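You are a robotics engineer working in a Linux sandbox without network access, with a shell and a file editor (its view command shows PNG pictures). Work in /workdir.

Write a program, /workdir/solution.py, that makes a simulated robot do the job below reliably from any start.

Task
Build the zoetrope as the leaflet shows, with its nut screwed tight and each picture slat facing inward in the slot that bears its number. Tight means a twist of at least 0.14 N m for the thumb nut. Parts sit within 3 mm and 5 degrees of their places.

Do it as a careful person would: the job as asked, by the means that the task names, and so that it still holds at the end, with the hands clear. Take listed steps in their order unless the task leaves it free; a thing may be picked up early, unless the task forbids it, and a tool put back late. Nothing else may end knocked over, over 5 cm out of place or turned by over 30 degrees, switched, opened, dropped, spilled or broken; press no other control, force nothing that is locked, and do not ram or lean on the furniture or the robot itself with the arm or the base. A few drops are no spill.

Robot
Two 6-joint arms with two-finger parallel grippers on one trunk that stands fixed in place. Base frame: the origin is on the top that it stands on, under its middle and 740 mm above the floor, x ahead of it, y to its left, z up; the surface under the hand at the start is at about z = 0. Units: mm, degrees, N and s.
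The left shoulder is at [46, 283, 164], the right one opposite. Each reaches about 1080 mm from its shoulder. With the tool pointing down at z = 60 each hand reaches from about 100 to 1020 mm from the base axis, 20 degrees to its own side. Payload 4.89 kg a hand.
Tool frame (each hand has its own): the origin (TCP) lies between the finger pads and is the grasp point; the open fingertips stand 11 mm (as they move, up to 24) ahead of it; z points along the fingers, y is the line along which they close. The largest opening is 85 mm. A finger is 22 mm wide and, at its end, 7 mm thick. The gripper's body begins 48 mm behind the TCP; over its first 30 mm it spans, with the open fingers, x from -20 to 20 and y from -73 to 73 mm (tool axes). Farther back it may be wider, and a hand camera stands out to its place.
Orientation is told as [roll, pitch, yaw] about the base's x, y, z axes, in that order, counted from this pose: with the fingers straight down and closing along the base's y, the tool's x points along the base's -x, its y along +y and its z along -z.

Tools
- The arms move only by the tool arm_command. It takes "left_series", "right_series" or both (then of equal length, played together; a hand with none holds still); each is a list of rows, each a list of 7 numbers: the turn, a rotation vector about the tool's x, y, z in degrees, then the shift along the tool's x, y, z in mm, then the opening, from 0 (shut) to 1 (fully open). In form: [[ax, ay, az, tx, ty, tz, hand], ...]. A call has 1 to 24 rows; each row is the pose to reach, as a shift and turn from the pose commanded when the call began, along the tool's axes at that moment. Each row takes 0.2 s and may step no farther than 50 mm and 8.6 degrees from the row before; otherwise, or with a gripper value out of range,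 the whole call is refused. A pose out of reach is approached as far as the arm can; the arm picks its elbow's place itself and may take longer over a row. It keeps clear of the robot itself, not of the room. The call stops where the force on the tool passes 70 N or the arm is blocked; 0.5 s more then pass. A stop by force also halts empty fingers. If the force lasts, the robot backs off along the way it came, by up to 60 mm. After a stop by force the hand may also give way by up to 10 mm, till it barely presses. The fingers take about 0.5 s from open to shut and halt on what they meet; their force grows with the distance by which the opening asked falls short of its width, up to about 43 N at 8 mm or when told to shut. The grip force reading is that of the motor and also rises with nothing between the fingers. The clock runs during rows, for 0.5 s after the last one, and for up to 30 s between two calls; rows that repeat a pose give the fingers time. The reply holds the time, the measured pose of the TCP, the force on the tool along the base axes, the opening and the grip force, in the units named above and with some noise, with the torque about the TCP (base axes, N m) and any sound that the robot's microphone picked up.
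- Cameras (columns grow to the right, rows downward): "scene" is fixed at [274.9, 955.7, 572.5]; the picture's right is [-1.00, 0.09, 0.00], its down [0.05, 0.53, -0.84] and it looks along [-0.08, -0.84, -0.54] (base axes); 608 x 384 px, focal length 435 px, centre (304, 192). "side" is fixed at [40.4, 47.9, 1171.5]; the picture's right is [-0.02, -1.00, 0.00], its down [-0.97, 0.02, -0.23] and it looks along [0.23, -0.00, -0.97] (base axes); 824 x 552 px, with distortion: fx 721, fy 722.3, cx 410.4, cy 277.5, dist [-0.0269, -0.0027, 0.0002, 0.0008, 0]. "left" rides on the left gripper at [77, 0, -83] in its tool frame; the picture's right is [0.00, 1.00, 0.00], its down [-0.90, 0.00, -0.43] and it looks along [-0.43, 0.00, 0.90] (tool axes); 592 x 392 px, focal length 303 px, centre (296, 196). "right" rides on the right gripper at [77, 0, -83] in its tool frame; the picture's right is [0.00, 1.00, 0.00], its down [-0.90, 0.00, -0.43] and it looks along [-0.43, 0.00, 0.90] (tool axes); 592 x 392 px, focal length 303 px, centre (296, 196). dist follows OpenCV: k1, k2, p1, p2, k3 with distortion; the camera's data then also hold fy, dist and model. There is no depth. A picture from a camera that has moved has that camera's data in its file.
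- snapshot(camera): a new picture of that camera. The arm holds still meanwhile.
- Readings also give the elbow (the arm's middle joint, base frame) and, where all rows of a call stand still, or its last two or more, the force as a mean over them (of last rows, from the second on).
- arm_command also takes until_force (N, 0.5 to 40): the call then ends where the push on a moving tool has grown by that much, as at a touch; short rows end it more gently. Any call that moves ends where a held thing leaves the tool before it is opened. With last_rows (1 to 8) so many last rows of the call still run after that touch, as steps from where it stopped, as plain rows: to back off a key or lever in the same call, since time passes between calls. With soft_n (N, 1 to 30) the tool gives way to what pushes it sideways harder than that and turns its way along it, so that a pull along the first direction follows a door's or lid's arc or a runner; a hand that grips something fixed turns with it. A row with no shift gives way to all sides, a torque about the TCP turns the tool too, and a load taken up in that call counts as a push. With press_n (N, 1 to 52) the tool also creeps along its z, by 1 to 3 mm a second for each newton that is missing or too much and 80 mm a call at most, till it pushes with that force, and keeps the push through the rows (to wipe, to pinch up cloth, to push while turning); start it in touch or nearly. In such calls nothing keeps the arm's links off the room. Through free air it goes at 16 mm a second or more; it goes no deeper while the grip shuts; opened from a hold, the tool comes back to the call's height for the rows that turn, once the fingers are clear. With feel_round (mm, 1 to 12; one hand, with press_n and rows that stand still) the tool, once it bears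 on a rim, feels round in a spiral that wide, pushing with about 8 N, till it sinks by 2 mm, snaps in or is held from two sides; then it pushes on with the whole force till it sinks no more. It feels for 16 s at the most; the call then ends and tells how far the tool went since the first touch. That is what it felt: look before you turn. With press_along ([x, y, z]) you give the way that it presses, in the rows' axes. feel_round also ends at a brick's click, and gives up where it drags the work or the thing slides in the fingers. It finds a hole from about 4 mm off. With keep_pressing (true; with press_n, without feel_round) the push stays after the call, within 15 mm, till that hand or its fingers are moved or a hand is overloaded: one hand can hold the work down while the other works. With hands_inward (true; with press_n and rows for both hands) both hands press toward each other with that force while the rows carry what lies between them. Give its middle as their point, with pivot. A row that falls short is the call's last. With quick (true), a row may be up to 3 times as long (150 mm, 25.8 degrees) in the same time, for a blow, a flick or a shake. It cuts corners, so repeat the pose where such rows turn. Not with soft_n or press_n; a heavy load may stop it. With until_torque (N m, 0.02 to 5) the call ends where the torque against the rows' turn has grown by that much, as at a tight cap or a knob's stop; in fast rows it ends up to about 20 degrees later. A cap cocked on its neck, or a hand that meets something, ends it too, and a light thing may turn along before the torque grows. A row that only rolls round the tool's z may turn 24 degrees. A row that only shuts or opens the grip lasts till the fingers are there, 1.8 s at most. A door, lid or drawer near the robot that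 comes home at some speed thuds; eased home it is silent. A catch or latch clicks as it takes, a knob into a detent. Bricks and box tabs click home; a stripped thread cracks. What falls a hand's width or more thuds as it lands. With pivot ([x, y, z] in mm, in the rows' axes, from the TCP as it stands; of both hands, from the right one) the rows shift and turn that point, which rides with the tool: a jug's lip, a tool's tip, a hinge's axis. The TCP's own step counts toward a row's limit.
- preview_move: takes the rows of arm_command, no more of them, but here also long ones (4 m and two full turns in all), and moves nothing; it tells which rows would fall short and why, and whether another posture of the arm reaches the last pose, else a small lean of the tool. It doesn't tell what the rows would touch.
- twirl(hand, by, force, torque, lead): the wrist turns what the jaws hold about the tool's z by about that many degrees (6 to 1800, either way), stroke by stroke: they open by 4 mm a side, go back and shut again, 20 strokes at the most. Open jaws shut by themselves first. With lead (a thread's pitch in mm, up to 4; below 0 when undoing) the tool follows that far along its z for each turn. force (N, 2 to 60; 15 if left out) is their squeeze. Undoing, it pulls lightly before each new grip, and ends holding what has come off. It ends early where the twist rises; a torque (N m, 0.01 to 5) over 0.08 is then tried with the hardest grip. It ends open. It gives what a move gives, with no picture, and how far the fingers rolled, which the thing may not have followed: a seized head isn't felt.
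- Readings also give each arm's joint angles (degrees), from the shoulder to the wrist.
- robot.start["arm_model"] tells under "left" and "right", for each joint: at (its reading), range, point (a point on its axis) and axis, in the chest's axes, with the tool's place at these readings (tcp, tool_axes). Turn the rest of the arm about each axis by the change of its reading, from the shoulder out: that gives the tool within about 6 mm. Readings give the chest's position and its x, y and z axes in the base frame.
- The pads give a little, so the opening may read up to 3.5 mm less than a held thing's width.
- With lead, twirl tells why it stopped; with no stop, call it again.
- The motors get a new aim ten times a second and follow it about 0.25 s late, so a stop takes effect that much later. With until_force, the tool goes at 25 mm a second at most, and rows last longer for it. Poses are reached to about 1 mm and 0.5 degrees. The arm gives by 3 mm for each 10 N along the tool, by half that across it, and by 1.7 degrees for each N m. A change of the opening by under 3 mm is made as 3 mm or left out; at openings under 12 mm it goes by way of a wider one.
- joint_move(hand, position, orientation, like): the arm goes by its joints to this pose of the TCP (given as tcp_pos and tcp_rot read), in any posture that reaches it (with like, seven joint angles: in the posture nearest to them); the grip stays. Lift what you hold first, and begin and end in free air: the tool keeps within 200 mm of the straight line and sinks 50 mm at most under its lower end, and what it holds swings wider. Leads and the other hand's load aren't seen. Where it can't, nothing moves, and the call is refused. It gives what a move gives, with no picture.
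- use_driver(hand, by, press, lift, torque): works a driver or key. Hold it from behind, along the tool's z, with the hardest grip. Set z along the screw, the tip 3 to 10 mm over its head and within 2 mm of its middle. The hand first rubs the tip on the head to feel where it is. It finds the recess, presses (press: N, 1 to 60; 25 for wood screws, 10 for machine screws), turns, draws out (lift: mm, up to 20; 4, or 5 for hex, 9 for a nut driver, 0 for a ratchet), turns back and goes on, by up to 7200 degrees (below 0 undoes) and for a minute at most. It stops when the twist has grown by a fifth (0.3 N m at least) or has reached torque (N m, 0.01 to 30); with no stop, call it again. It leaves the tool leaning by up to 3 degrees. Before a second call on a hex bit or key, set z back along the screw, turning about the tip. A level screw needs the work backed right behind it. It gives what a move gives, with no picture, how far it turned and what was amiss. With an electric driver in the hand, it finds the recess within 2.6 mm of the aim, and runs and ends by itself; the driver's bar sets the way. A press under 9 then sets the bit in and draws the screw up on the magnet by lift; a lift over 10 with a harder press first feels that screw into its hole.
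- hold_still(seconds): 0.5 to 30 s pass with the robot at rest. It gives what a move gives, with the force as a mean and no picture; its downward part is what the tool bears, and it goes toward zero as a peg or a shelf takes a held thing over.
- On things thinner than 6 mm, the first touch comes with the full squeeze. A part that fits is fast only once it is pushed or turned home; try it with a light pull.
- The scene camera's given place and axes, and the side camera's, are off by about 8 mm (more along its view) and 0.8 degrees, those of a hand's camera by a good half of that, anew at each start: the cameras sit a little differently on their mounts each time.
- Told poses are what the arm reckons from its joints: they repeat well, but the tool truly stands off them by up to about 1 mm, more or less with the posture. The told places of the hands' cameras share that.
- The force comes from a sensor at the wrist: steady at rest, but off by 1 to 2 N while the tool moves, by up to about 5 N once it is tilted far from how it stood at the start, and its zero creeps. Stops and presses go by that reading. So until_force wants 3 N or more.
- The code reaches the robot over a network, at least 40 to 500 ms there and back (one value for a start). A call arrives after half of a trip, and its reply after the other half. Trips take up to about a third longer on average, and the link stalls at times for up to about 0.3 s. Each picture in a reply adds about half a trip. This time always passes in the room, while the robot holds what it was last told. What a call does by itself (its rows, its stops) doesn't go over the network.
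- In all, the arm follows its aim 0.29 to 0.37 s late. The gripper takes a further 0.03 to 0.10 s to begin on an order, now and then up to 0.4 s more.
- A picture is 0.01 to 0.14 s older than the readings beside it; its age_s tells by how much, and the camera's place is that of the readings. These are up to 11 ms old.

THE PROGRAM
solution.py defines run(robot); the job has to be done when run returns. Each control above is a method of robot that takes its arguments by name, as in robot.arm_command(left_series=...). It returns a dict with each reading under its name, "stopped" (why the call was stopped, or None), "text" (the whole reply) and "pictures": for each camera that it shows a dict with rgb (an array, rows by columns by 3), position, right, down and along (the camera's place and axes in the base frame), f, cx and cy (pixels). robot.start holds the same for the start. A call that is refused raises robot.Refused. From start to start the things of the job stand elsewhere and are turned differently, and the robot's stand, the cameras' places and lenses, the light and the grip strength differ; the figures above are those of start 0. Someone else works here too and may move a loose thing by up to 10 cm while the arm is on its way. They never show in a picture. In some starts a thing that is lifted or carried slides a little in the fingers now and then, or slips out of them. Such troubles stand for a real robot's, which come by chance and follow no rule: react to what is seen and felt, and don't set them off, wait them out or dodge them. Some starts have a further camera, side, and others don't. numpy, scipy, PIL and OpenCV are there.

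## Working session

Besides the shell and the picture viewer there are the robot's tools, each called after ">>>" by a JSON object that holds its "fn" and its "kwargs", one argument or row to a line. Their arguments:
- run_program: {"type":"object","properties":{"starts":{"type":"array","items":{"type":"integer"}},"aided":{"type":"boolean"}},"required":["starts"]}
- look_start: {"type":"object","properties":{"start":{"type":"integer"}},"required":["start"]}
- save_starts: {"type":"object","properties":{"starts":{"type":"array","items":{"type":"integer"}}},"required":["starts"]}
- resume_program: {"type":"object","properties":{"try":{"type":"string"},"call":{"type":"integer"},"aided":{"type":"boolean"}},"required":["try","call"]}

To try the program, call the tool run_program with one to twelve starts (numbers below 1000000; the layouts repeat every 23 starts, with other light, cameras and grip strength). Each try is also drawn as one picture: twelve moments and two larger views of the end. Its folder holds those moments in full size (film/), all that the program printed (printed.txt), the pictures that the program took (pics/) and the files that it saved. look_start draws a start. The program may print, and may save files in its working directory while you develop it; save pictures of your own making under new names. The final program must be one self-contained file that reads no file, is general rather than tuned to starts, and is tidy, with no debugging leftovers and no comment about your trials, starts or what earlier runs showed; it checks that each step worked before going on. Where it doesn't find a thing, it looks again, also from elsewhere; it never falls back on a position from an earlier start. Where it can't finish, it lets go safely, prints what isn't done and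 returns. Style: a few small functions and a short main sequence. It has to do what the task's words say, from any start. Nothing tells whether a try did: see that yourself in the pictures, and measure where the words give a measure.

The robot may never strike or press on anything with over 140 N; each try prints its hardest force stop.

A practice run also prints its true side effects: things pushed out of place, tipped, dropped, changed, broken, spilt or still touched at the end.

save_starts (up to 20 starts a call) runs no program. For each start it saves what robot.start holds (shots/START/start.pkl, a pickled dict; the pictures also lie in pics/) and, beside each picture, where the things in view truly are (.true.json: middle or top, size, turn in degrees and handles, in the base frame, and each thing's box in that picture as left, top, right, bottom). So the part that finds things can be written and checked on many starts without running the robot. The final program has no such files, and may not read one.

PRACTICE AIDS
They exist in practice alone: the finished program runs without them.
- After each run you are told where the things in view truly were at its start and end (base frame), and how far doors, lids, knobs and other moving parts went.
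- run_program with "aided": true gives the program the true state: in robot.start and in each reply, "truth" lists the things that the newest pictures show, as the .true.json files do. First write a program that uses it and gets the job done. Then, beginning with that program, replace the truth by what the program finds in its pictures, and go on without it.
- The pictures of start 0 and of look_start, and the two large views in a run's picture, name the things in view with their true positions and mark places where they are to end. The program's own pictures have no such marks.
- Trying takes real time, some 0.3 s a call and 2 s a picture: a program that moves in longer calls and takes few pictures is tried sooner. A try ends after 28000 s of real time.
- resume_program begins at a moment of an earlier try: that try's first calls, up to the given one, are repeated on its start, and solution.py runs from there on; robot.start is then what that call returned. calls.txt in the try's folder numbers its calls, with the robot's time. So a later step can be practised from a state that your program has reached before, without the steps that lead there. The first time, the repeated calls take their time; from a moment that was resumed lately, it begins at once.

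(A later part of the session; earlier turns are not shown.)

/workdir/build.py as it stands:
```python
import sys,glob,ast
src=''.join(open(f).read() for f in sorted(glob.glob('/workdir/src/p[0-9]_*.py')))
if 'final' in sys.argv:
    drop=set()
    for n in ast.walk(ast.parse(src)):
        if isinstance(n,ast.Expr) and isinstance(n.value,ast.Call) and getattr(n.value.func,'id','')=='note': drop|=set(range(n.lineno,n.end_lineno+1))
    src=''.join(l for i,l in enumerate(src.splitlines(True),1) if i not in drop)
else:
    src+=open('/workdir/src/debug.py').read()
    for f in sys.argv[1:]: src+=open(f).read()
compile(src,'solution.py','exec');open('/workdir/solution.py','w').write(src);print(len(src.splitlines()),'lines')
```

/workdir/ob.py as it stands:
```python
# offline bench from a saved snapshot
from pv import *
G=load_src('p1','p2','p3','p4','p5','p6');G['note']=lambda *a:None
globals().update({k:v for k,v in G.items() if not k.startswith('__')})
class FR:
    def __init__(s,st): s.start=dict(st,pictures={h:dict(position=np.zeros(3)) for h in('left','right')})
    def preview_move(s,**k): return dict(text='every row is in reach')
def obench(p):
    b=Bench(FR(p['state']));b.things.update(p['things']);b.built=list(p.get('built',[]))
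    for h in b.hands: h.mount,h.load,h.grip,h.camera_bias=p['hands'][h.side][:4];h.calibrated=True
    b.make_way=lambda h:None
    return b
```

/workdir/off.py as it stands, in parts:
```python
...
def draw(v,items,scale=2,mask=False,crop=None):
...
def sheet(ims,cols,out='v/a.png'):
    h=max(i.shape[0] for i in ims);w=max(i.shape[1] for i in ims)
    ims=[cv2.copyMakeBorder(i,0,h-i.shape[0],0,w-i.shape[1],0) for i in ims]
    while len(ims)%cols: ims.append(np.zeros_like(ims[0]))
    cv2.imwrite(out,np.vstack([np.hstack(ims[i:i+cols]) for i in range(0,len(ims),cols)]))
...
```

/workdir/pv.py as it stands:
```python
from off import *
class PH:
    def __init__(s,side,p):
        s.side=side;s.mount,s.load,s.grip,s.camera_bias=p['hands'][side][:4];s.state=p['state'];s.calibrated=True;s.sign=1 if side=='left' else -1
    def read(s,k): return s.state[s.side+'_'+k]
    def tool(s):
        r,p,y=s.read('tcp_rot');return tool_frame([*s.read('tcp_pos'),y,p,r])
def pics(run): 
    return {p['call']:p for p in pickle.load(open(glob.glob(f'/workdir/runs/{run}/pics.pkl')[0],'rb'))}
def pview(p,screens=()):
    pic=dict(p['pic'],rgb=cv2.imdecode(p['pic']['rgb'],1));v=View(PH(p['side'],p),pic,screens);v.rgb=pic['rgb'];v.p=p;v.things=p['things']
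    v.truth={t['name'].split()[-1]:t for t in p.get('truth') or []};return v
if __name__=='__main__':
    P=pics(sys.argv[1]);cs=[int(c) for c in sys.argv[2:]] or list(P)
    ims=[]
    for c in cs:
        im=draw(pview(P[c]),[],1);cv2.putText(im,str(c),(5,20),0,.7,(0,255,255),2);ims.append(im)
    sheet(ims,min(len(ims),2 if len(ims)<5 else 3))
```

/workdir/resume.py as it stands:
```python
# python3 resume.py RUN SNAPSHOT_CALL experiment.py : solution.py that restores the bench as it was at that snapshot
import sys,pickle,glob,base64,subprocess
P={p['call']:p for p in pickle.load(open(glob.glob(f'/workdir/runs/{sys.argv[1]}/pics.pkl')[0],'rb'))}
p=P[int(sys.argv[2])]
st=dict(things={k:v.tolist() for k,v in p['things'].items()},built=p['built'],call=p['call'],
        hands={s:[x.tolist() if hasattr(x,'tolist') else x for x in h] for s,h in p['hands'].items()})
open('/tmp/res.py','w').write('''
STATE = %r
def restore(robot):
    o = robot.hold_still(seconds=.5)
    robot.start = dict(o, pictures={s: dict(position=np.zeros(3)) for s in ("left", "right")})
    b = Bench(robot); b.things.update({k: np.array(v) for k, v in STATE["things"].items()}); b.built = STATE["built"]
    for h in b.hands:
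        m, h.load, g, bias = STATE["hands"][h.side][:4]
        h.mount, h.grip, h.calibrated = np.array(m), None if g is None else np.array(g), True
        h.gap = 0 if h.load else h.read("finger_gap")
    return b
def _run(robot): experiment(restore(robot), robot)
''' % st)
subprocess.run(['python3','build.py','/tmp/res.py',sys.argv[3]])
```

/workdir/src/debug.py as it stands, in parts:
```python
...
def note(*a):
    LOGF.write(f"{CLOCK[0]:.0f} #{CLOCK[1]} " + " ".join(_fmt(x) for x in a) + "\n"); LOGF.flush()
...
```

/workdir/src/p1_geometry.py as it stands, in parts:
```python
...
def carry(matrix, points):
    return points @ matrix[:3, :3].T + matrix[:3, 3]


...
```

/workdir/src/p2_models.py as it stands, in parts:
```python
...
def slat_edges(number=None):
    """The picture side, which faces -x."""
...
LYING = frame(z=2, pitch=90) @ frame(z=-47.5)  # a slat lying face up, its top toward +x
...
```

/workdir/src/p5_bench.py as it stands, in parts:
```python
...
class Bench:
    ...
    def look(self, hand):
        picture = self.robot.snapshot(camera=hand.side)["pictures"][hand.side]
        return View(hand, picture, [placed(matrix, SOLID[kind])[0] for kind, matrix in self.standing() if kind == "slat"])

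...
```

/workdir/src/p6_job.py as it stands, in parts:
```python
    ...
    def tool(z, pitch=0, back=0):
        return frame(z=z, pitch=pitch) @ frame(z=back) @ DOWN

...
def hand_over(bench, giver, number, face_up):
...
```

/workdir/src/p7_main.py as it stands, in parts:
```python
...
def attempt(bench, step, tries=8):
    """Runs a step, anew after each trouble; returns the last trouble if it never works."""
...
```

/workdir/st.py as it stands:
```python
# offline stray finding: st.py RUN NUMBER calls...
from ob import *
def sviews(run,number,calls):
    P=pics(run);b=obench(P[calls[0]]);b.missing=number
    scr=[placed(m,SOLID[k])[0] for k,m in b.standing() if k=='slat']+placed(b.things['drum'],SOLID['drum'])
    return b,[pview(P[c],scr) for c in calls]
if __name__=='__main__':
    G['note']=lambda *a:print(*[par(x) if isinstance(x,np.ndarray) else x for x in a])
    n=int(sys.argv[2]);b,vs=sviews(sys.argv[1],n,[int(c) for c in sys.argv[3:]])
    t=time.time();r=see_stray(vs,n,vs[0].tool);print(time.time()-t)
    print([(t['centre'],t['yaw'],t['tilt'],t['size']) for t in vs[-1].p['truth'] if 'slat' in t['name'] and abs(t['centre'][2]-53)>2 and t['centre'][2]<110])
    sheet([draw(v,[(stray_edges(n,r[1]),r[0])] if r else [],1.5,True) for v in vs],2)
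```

```bash
cd /workdir && export OMP_NUM_THREADS=1 && cat runs/032_start97/log.txt | cut -c1-220 | head -40; python3 - <<'E'
from pv import *
P=pics('032_start97');cs=list(P);print(cs)
sheet([draw(pview(P[c]),[],1) for c in (cs[0],cs[3],cs[-2],cs[-1])],2)
E
```

```text
770 #2 truth-in-hand!! stray [-0.05 -0.11 -1.03] tilt 90 0.92 at [371.1 299.4 97.3] gap 35.9
770 #3 truth-in-hand!! stray [-0.05 -0.11 -1.03] tilt 90 0.92 at [371.1 299.4 97.3] gap 35.9
774 #4 truth-in-hand!! stray [-0.05 -0.11 -1.03] tilt 90 0.92 at [371.1 299.4 97.3] gap 35.9
774 #5 truth-in-hand!! stray [-0.05 -0.11 -1.03] tilt 90 0.92 at [371.1 299.4 97.3] gap 35.9
779 #6 truth-in-hand!! stray [-0.05 -0.11 -1.03] tilt 90 0.92 at [371.1 299.4 97.3] gap 35.9
779 #7 truth-in-hand!! stray [-0.05 -0.11 -1.03] tilt 90 0.92 at [371.1 299.4 97.3] gap 35.9
780 #8 truth-in-hand!! stray [0.26 0.24 -0.73] tilt 83 8.30 at [371.1 299.3 117.3] gap 35.9
780 #9 truth-in-hand!! stray [0.40 0.24 -1.72] tilt 83 8.30 at [371.1 299.3 117.3] gap 35.9
782 #10 truth-in-hand!! stray [-0.45 0.24 -0.84] tilt 75 16.0 at [371.3 299.2 137.7] gap 35.9
782 #11 truth-in-hand!! stray [0.60 -0.66 -0.54] tilt 75 16.0 at [371.3 299.2 137.7] gap 35.9
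784 #12 truth-in-hand!! stray [0.21 0.00 -0.59] tilt 68 23.1 at [370.7 300.0 157.8] gap 35.9
784 #13 truth-in-hand!! stray [0.21 0.00 -0.59] tilt 68 23.1 at [370.7 300.0 157.8] gap 35.9
785 #14 truth-in-hand!! stray [0.01 -0.70 -0.91] tilt 60 31.0 at [371.8 298.8 177.2] gap 35.9
785 #15 truth-in-hand!! stray [0.01 -0.70 -0.91] tilt 60 31.0 at [371.8 298.8 177.2] gap 35.9
787 #16 truth-in-hand!! stray [-0.60 -0.72 -0.58] tilt 52 38.5 at [371.0 299.8 197.2] gap 35.9
787 #17 truth-in-hand!! stray [-0.60 -0.72 -0.58] tilt 52 38.5 at [371.0 299.8 197.2] gap 35.9
789 #19 truth-in-hand stray [0.08 -0.41 -0.27] tilt 45 45.8 at [370.9 299.0 217.1] gap 35.9
793 #21 truth-in-hand stray [-0.40 -0.55 -0.34] tilt 45 45.8 at [371.0 299.4 217.4] gap 35.9
797 #23 truth-in-hand stray [-0.40 -0.55 -0.34] tilt 45 45.8 at [371.0 299.4 217.4] gap 35.9
802 #25 truth-in-hand stray [-0.40 -0.55 -0.34] tilt 45 45.8 at [371.0 299.4 217.4] gap 35.9
802 #25 END cpu 0.26
[3, 5, 7, 9, 11, 13, 15, 17, 19, 21, 23, 25]
```

View /workdir/v/a.png

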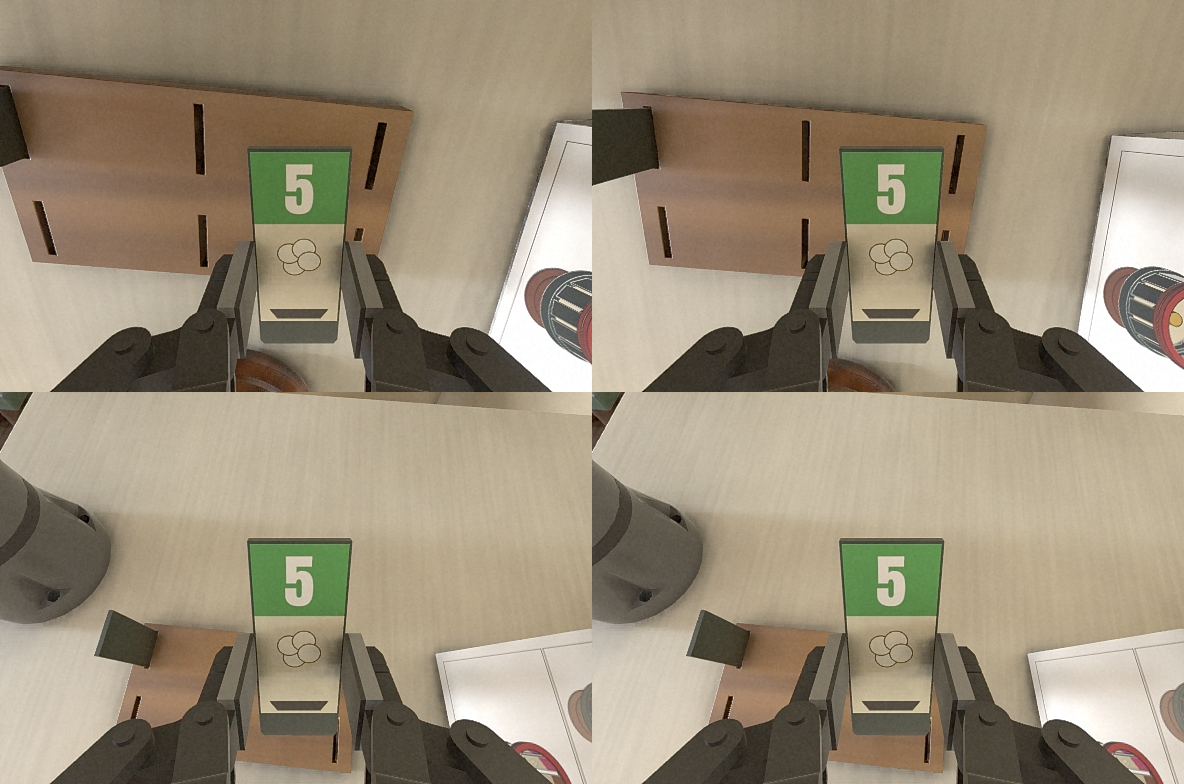

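```bash
cd /workdir && export OMP_NUM_THREADS=1 && cat > exp2.py <<'E'

def experiment(bench, robot):
    hand = bench.left
    hand.gap = 27
    bench.missing = 5
    try: hand_over(bench, hand, 5, True)
    except Trouble as t: note("TROUBLE", t, [bench.look(hand) and 0 for hand in bench.hands]); print(t)
    print(attempt(bench, partial(set_slat, number=5), 2))
E
python3 resume.py 031_start97 37 exp2.py
```

```text
1432 lines
```

>>> {"fn": "resume_program", "kwargs": {
  "try": "031_start97",
  "call": 353,
  "aided": true
}}

```text
start 97: the program ran to its end; ended at 957 s after 85 calls; force stops 0; side effects: zt slat5 is still touched; picture: runs/033_start97/film.png
truly, at the start (base frame, mm): zoetrope foot middle [331.0, 78.0, 50.0], turned -99.0 degrees; steel collar middle [140.0, 112.0, 7.0], turned -86.0 degrees; slotted drum middle [421.0, 515.0, 13.0], turned -94.0 degrees; picture slat middle [315.0, -46.0, 53.0], turned -90.0 degrees; picture slat middle [220.0, 266.0, 53.0], turned -90.0 degrees; picture slat middle [410.0, 266.0, 53.0], turned -90.0 degrees; picture slat middle [220.0, -46.0, 53.0], turned -90.0 degrees; picture slat middle [315.0, 266.0, 53.0], turned -90.0 degrees; picture slat middle [410.0, -46.0, 53.0], turned -90.0 degrees; picture slat middle [220.0, 330.0, 53.0], turned -90.0 degrees; picture slat middle [315.0, -110.0, 53.0], turned -90.0 degrees; picture slat middle [410.0, -110.0, 53.0], turned -90.0 degrees; picture slat middle [315.0, 330.0, 53.0], turned -90.0 degrees; picture slat middle [220.0, -110.0, 53.0], turned -90.0 degrees; picture slat middle [410.0, 330.0, 53.0], turned -90.0 degrees; red hoop middle [237.0, -264.0, 10.0], turned -101.0 degrees
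truly, at the end (base frame, mm): zoetrope foot middle [331.0, 78.0, 50.0], turned -98.0 degrees; slotted drum middle [331.0, 78.0, 77.0], turned -91.0 degrees; picture slat middle [420.0, 76.0, 117.0], turned -91.0 degrees; picture slat middle [402.0, 35.0, 117.0], turned -121.0 degrees; picture slat middle [371.0, 5.0, 117.0], turned -151.0 degrees; picture slat middle [330.0, -8.0, 118.0], turned 179.0 degrees; picture slat middle [361.0, 251.0, 232.0], turned 0.0 degrees; picture slat middle [410.0, -46.0, 53.0], turned -90.0 degrees; picture slat middle [220.0, 330.0, 53.0], turned -90.0 degrees; picture slat middle [315.0, -110.0, 53.0], turned -90.0 degrees; picture slat middle [410.0, -110.0, 53.0], turned -90.0 degrees; picture slat middle [332.0, 164.0, 118.0], turned -1.0 degrees; picture slat middle [373.0, 149.0, 117.0], turned -31.0 degrees; picture slat middle [406.0, 119.0, 118.0], turned -61.0 degrees; red hoop middle [237.0, -264.0, 10.0], turned -101.0 degrees; thumb nut middle [331.0, 78.0, 100.0], turned 8.0 degrees
slat 5 doesn't show in the fingers
the stray slipped out of the fingers
slat 5 doesn't show in the fingers
slat 5 doesn't show in the fingers
```

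```bash
cd /workdir && grep -v "stray -\?[0-9]* \(True\|False\)" runs/033_start97/log.txt | cut -c1-200 | head -70
```

```text
771 #2 truth-in-hand!! stray [0.78 -0.54 -0.61] tilt 64 27.3 at [365.2 281.0 247.8] gap 35.9
774 #4 chose take the slat right [360.1 224.0 259.3 -0.26 -0.14 44.8] cost 3.09 room 12.0
778 #6 truth-in-hand stray [0.45 0.16 -0.56] tilt 46 45.2 at [360.2 268.0 246.8] gap 35.9
778 #6 offered <[-0.55 0.81 0.13 0.08 0.46 0.13]> 0.42
787 #8 truth-in-hand!! stray [0.33 -0.09 -0.56] tilt 100 9.30 at [360.3 267.0 247.6] gap 35.9
791 #9 truth-in-hand!! stray [-0.67 -0.50 -0.42] tilt 136 45.2 at [360.5 266.8 248.2] gap 35.9
791 #10 chose take the slat right [360.7 223.3 260.3 0.19 0.21 44.8] cost 3.05 room 12.0
794 #11 truth-in-hand!! stray [-0.04 -0.43 -1.06] tilt 136 45.2 at [360.4 266.9 248.2] gap 35.9
794 #12 truth-in-hand!! stray [-0.04 -0.43 -1.06] tilt 136 45.2 at [360.4 266.9 248.2] gap 35.9
794 #12 offered <[-2.09 -2.80 -0.43 -0.02 -1.57 0.66]> 0.28
794 #13 truth-in-hand!! stray [-0.74 -0.43 -0.35] tilt 136 45.2 at [360.4 266.9 248.2] gap 35.9
794 #14 truth-in-hand!! stray [-0.74 -0.43 -0.35] tilt 136 45.2 at [360.4 266.9 248.2] gap 35.9
794 #14 TROUBLE slat 5 doesn't show in the fingers [0 0]
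799 #15 truth-in-hand!! stray [-0.71 -0.53 -0.42] tilt 136 45.1 at [360.5 266.8 248.2] gap 35.9
799 #16 chose put the stray down left [160.3 80.0 24.3 -0.00 0.00 0.00] cost 16.1 room 12.7
805 #17 truth-in-hand!! stray [0.14 -0.20 -0.84] tilt 91 0.10 at [158.5 81.2 128.5] gap 35.9
807 #18 truth-in-hand!! stray [-0.06 0.36 -0.14] tilt 91 0.14 at [158.3 81.6 49.2] gap 35.9
809 #19 truth-in-hand!! stray [-0.26 0.16 -0.84] tilt 91 0.14 at [161.1 79.8 24.5] gap 35.9
809 #19 feel left [0.78 -0.20 0.16 0.20 0.10 0.10] [-0.50 -0.30 0.00] None
812 #22 chose get a view left [160.0 80.0 230.0 -162.6 0.00 0.00] cost 0 room 81.7
819 #26 chose get a view left [160.0 80.0 230.0 -52.6 0.00 0.00] cost 0 room 73.8
823 #29 chose get a view left [160.0 80.0 230.0 57.4 0.00 0.00] cost 0 room 66.3
828 #32 chose take the stray left [160.8 79.7 17.0 0.07 0.57 0.00] cost 3.48 room 23.1
840 #35 feel left [-0.30 -0.32 4.71 -0.07 -0.27 -0.30] [-0.60 -0.60 1.60] stopped in row 3 (left hand): the force on the tool changed by as much as was asked; the commanded pose now lies on the row's 
841 #36 before closing [160.6 79.6 23.8 0.00 0.30 -0.40] [-0.20 -0.40 0.10]
844 #37 closed stray 35.9 30.3 [-0.20 -0.20 0.30]
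844 #38 truth-in-hand!! stray [0.64 -0.45 -1.86] tilt 90 0.50 at [160.6 79.6 23.8] gap 35.9
844 #38 pic closed
846 #39 truth-in-hand!! stray [0.54 -0.55 -1.86] tilt 90 0.50 at [160.5 79.7 78.8] gap 35.9
846 #40 truth-in-hand!! stray [0.54 0.45 -1.87] tilt 90 0.50 at [160.5 79.7 78.8] gap 35.9
846 #40 pic lifted
851 #41 truth-in-hand!! stray [-0.15 0.12 -1.89] tilt 133 42.3 at [348.5 257.8 247.9] gap 35.9
853 #42 truth-in-hand!! stray [17.4 -27.7 142.9] tilt 0 45.1 at [360.0 268.8 247.7] gap 25.2
853 #42 reply arm_command [heard: thud stopped in row 1 (left hand): the held thing left the tool; the commanded pose is now the measured one]
853 #44 TROUBLE the stray slipped out of the fingers None [0 0]
853 #45 chose get a view left [160.6 79.7 230.0 -162.2 0.00 0.00] cost 0 room 82.4
858 #48 chose get a view left [160.6 79.7 230.0 -52.2 0.00 0.00] cost 0 room 74.2
863 #51 chose get a view left [160.6 79.7 230.0 57.8 0.00 0.00] cost 0 room 67.4
867 #54 chose get a view left [360.0 268.8 230.0 -140.4 0.00 0.00] cost 0 room 90.8
901 #58 chose get a view left [360.0 268.8 230.0 -30.4 0.00 0.00] cost 0 room 89.4
906 #61 chose get a view left [360.0 268.8 230.0 79.6 0.00 0.00] cost 0 room 94.9
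910 #64 chose take the stray left [241.3 273.1 37.6 -14.9 1.34 0.00] cost 21.5 room 5.02
924 #67 feel left [-0.02 -0.28 3.07 0.13 -0.04 -0.10] [0.10 -0.90 0.60] stopped in row 3 (left hand): the force on the tool changed by as much as was asked; the commanded pose now lies on the row's li
925 #68 before closing [241.2 273.0 42.8 -14.8 1.30 -0.10] [-0.10 -0.20 0.10]
927 #69 closed stray 35.9 30.7 [-0.50 -0.40 0.60]
927 #70 truth-in-hand!! stray [-0.10 -0.04 -0.23] tilt 90 1.30 at [241.3 273.0 42.8] gap 35.9
927 #70 pic closed
928 #71 truth-in-hand!! stray [-0.10 -0.04 -0.23] tilt 90 1.30 at [241.3 273.0 97.8] gap 35.9
928 #72 truth-in-hand!! stray [-0.10 -0.04 -0.23] tilt 90 1.30 at [241.3 273.0 97.8] gap 35.9
928 #72 pic lifted
934 #73 truth-in-hand!! stray [-0.51 0.17 -0.02] tilt 52 39.8 at [346.9 267.3 247.3] gap 35.9
935 #75 chose take the slat right [359.2 222.8 259.8 -0.09 -0.21 45.1] cost 3.07 room 12.0
939 #77 truth-in-hand stray [0.07 0.20 -0.04] tilt 46 44.9 at [359.2 266.5 247.6] gap 35.9
939 #77 offered <[-0.10 0.64 0.15 -0.00 0.54 0.14]> 0.40
948 #79 truth-in-hand!! stray [-0.59 -0.62 -0.51] tilt 101 9.70 at [360.1 266.9 247.1] gap 35.9
952 #80 truth-in-hand!! stray [-0.78 -0.49 -0.04] tilt 136 45.1 at [360.4 267.2 246.9] gap 35.9
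952 #81 chose take the slat right [360.6 223.6 259.4 0.27 -0.07 44.9] cost 3.04 room 12.0
956 #82 truth-in-hand!! stray [-0.75 0.49 -0.11] tilt 136 45.0 at [360.5 267.1 246.9] gap 35.9
956 #83 truth-in-hand!! stray [-0.75 0.49 -0.11] tilt 136 45.0 at [360.5 267.1 246.9] gap 35.9
956 #83 offered <[-1.74 -2.88 -0.41 -0.05 -1.46 0.70]> 0.30
956 #84 truth-in-hand!! stray [-0.75 0.49 -0.11] tilt 136 45.0 at [360.5 267.1 246.9] gap 35.9
956 #85 truth-in-hand!! stray [-0.75 0.49 -0.11] tilt 136 45.0 at [360.5 267.1 246.9] gap 35.9
956 #85 TROUBLE slat 5 doesn't show in the fingers None [0 0]
956 #85 END cpu 38.6
```

```bash
cd /workdir && export OMP_NUM_THREADS=1 && python3 - <<'E'
from ob import *
P=pics('033_start97');ims=[]
for c in (6,12):
    p=P[c];b=obench(p);v=pview(p);slat=b.left.tool()@b.left.grip@LYING
    ims+= [draw(v,[],1.5),draw(v,[(slat_edges(5),slat)],5,True,crop=(carry(slat,np.array([0,0,60])),294))]
sheet(ims,2)
E
```

```text
(no output)
```

View /workdir/v/a.png

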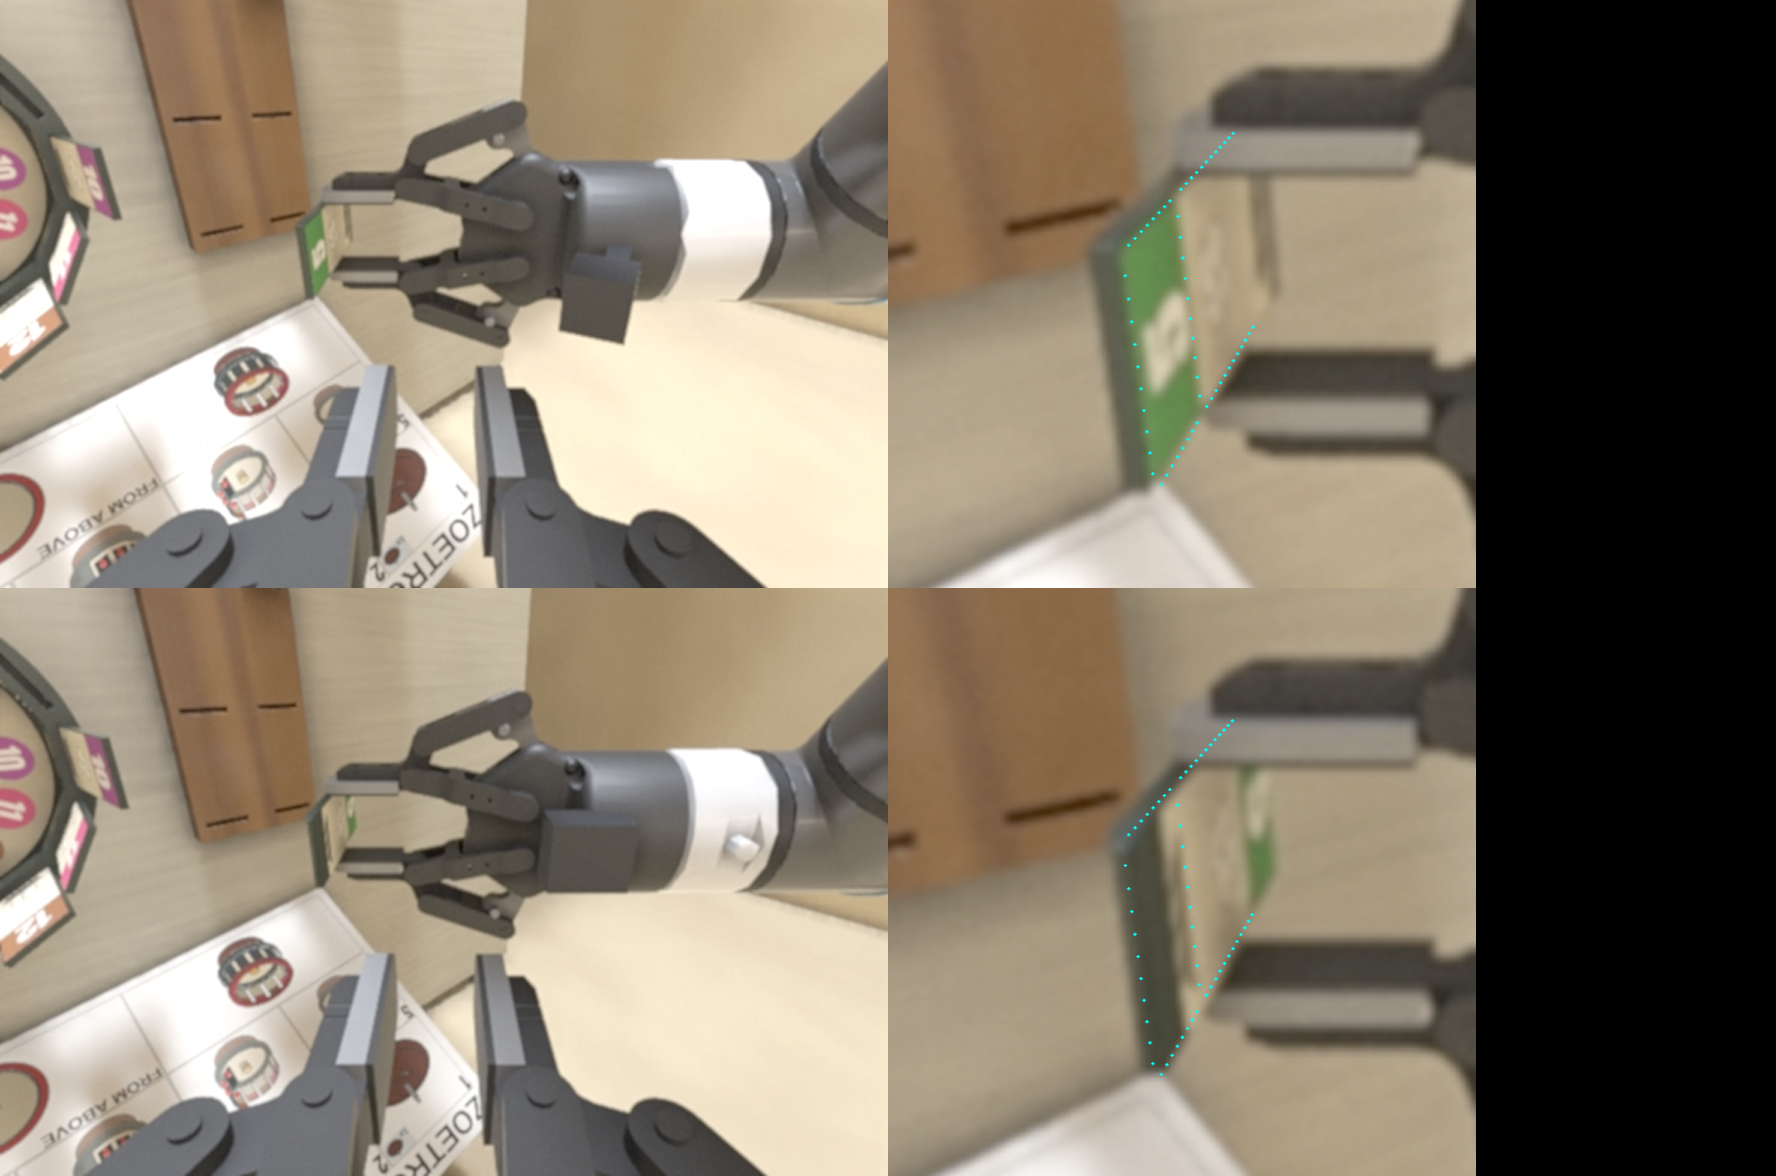

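```bash
cd /workdir && for d in runs/026_start* runs/028_start*; do echo $d slips $(grep -c "slipped" $d/log.txt) : $(grep "truth-in-hand!! [0-9]" $d/log.txt | grep -v "gap 0" | awk '{print $4}' | uniq -c | awk '{printf "%s(%s) ", $2,$1}'); done; grep -h "truth-in-hand!! [0-9]" runs/028_start9[4579]/log.txt | grep -v "gap 0" | cut -c1-110 | head -30
```

```text
runs/026_start69 slips 0 :
runs/026_start70 slips 0 :
runs/026_start71 slips 0 :
runs/026_start72 slips 0 :
runs/026_start73 slips 0 :
runs/026_start74 slips 0 :
runs/026_start75 slips 1 : 12(7) 3(6) 5(5)
runs/026_start76 slips 1 : 2(1) 4(4) 5(5) 7(4)
runs/026_start77 slips 0 : 4(4)
runs/026_start78 slips 0 : 4(4) 6(5)
runs/026_start79 slips 0 :
runs/026_start80 slips 0 :
runs/028_start100 slips 1 :
runs/028_start101 slips 0 : 3(3) 7(5)
runs/028_start102 slips 2 : 11(4) 5(1)
runs/028_start103 slips 1 : 7(4)
runs/028_start92 slips 0 : 11(4) 12(3)
runs/028_start93 slips 0 :
runs/028_start94 slips 2 : 3(17)
runs/028_start95 slips 4 : 3(4) 6(5)
runs/028_start96 slips 0 : 5(4) 6(5) 9(4)
runs/028_start97 slips 2 :
runs/028_start98 slips 0 :
runs/028_start99 slips 1 : 10(4) 1(4) 2(4) 3(4) 5(5) 7(4)
543 #282 truth-in-hand!! 3 [0.24 0.18 8.60] tilt 0 0.14 at [381.1 25.3 195.9] gap 4.00
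543 #283 truth-in-hand!! 3 [0.24 0.18 8.60] tilt 0 0.14 at [381.1 25.3 195.9] gap 4.00
544 #284 truth-in-hand!! 3 [0.36 0.11 9.20] tilt 0 0.14 at [381.0 25.2 190.5] gap 4.00
546 #285 truth-in-hand!! 3 [-0.32 0.34 8.80] tilt 0 0.14 at [381.6 25.6 164.1] gap 4.00
547 #286 truth-in-hand!! 3 [-0.51 0.57 8.60] tilt 0 0.10 at [381.8 25.9 163.9] gap 4.00
548 #287 truth-in-hand!! 3 [-0.19 -0.15 9.10] tilt 0 0.14 at [381.6 26.1 174.4] gap 4.00
549 #288 truth-in-hand!! 3 [-0.58 -0.00 9.00] tilt 0 0.22 at [382.0 24.1 173.3] gap 4.00
550 #289 truth-in-hand!! 3 [-0.08 -0.37 8.60] tilt 0 0.14 at [381.6 24.7 163.9] gap 4.00
552 #290 truth-in-hand!! 3 [-0.17 -0.40 8.50] tilt 0 0.14 at [381.7 24.7 163.8] gap 4.00
552 #291 truth-in-hand!! 3 [-0.37 -0.54 9.00] tilt 0 0.10 at [381.9 24.7 174.3] gap 4.00
553 #292 truth-in-hand!! 3 [-0.00 0.37 8.90] tilt 1 0.28 at [380.5 26.7 174.2] gap 4.00
555 #293 truth-in-hand!! 3 [-0.35 0.05 8.51] tilt 1 0.36 at [381.0 26.5 164.8] gap 4.00
556 #294 truth-in-hand!! 3 [-0.10 -0.03 8.50] tilt 1 0.32 at [381.6 26.4 163.8] gap 4.00
557 #295 truth-in-hand!! 3 [-0.14 0.29 9.20] tilt 1 0.20 at [380.7 26.5 174.5] gap 4.00
558 #296 truth-in-hand!! 3 [0.22 0.22 9.00] tilt 0 0.36 at [381.5 26.2 174.3] gap 4.00
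559 #297 truth-in-hand!! 3 [-0.60 0.28 8.60] tilt 0 0.22 at [381.8 25.6 163.9] gap 4.00
560 #298 truth-in-hand!! 3 [-0.65 0.03 8.40] tilt 0 0.14 at [382.0 25.4 163.7] gap 4.00
582 #307 truth-in-hand!! 3 [-0.40 0.31 2.60] tilt 0 0.14 at [364.1 36.5 195.2] gap 4.00
582 #308 truth-in-hand!! 3 [-0.40 0.31 2.60] tilt 0 0.14 at [364.1 36.5 195.2] gap 4.00
584 #309 truth-in-hand!! 3 [0.34 -0.11 2.10] tilt 0 0.10 at [363.7 37.7 189.7] gap 4.00
586 #310 truth-in-hand!! 3 [-0.40 0.39 2.50] tilt 0 0.10 at [364.1 37.5 158.1] gap 4.00
667 #363 truth-in-hand!! 6 [0.35 -0.65 4.80] tilt 0 0.45 at [264.3 57.4 296.2] gap 4.00
669 #364 truth-in-hand!! 6 [0.87 0.18 4.71] tilt 0 0.36 at [245.9 70.5 196.1] gap 4.00
669 #365 truth-in-hand!! 6 [0.01 -0.32 4.70] tilt 0 0.36 at [245.9 70.5 196.1] gap 4.00
670 #366 truth-in-hand!! 6 [0.73 -0.20 4.10] tilt 0 0.14 at [247.2 70.2 191.5] gap 4.00
672 #367 truth-in-hand!! 6 [0.62 -0.33 4.50] tilt 0 0.10 at [246.3 70.3 160.9] gap 4.00
419 #171 truth-in-hand!! 10 [-0.01 -0.33 3.20] tilt 0 0.32 at [336.3 215.9 196.6] gap 3.90
419 #172 truth-in-hand!! 10 [-0.01 -0.33 3.20] tilt 0 0.32 at [336.3 215.9 196.6] gap 3.90
421 #173 truth-in-hand!! 10 [-0.17 -0.26 2.80] tilt 0 0.22 at [335.6 215.6 191.2] gap 3.90
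423 #174 truth-in-hand!! 10 [-0.26 -0.05 3.10] tilt 0 0.22 at [335.7 215.1 158.5] gap 3.90
```

```bash
cd /workdir && grep "stray -\?[0-9]* \(True\|False\)" runs/033_start97/log.txt | awk '{k=$2" "$5; if(!(k in m)||$NF>m[k]){m[k]=$NF;l[k]=$0}} END{for(k in l)print l[k]}' | sort; export OMP_NUM_THREADS=1; python3 st.py 033_start97 5 25 28 31 | tail -3
```

```text
828 #31 stray 0 False <[160.6 79.7 -1.87 0.07 0.57 0.50]> 0.74
828 #31 stray 0 True <[238.1 79.7 -12.2 -0.21 17.5 -1.66]> 0.54
867 #53 stray 0 True <[259.8 22.4 40.1 88.0 -32.0 2.57]> 0.46
867 #53 stray 50 False <[242.3 -6.53 30.8 0.12 -0.07 55.6]> 0.48
910 #63 stray 0 False <[241.1 273.4 18.1 164.9 -0.28 0.03]> 0.65
910 #63 stray 0 True <[240.9 273.2 18.8 165.1 -1.34 -0.43]> 0.79
stray 0 True [239.51  80.27  -7.96   0.51   9.56   2.35] 0.4954128440366973
4.9065258502960205
[([160.0, 80.0, 2.0], 90.0, 90, [36.0, 4.0, 95.0])]
```

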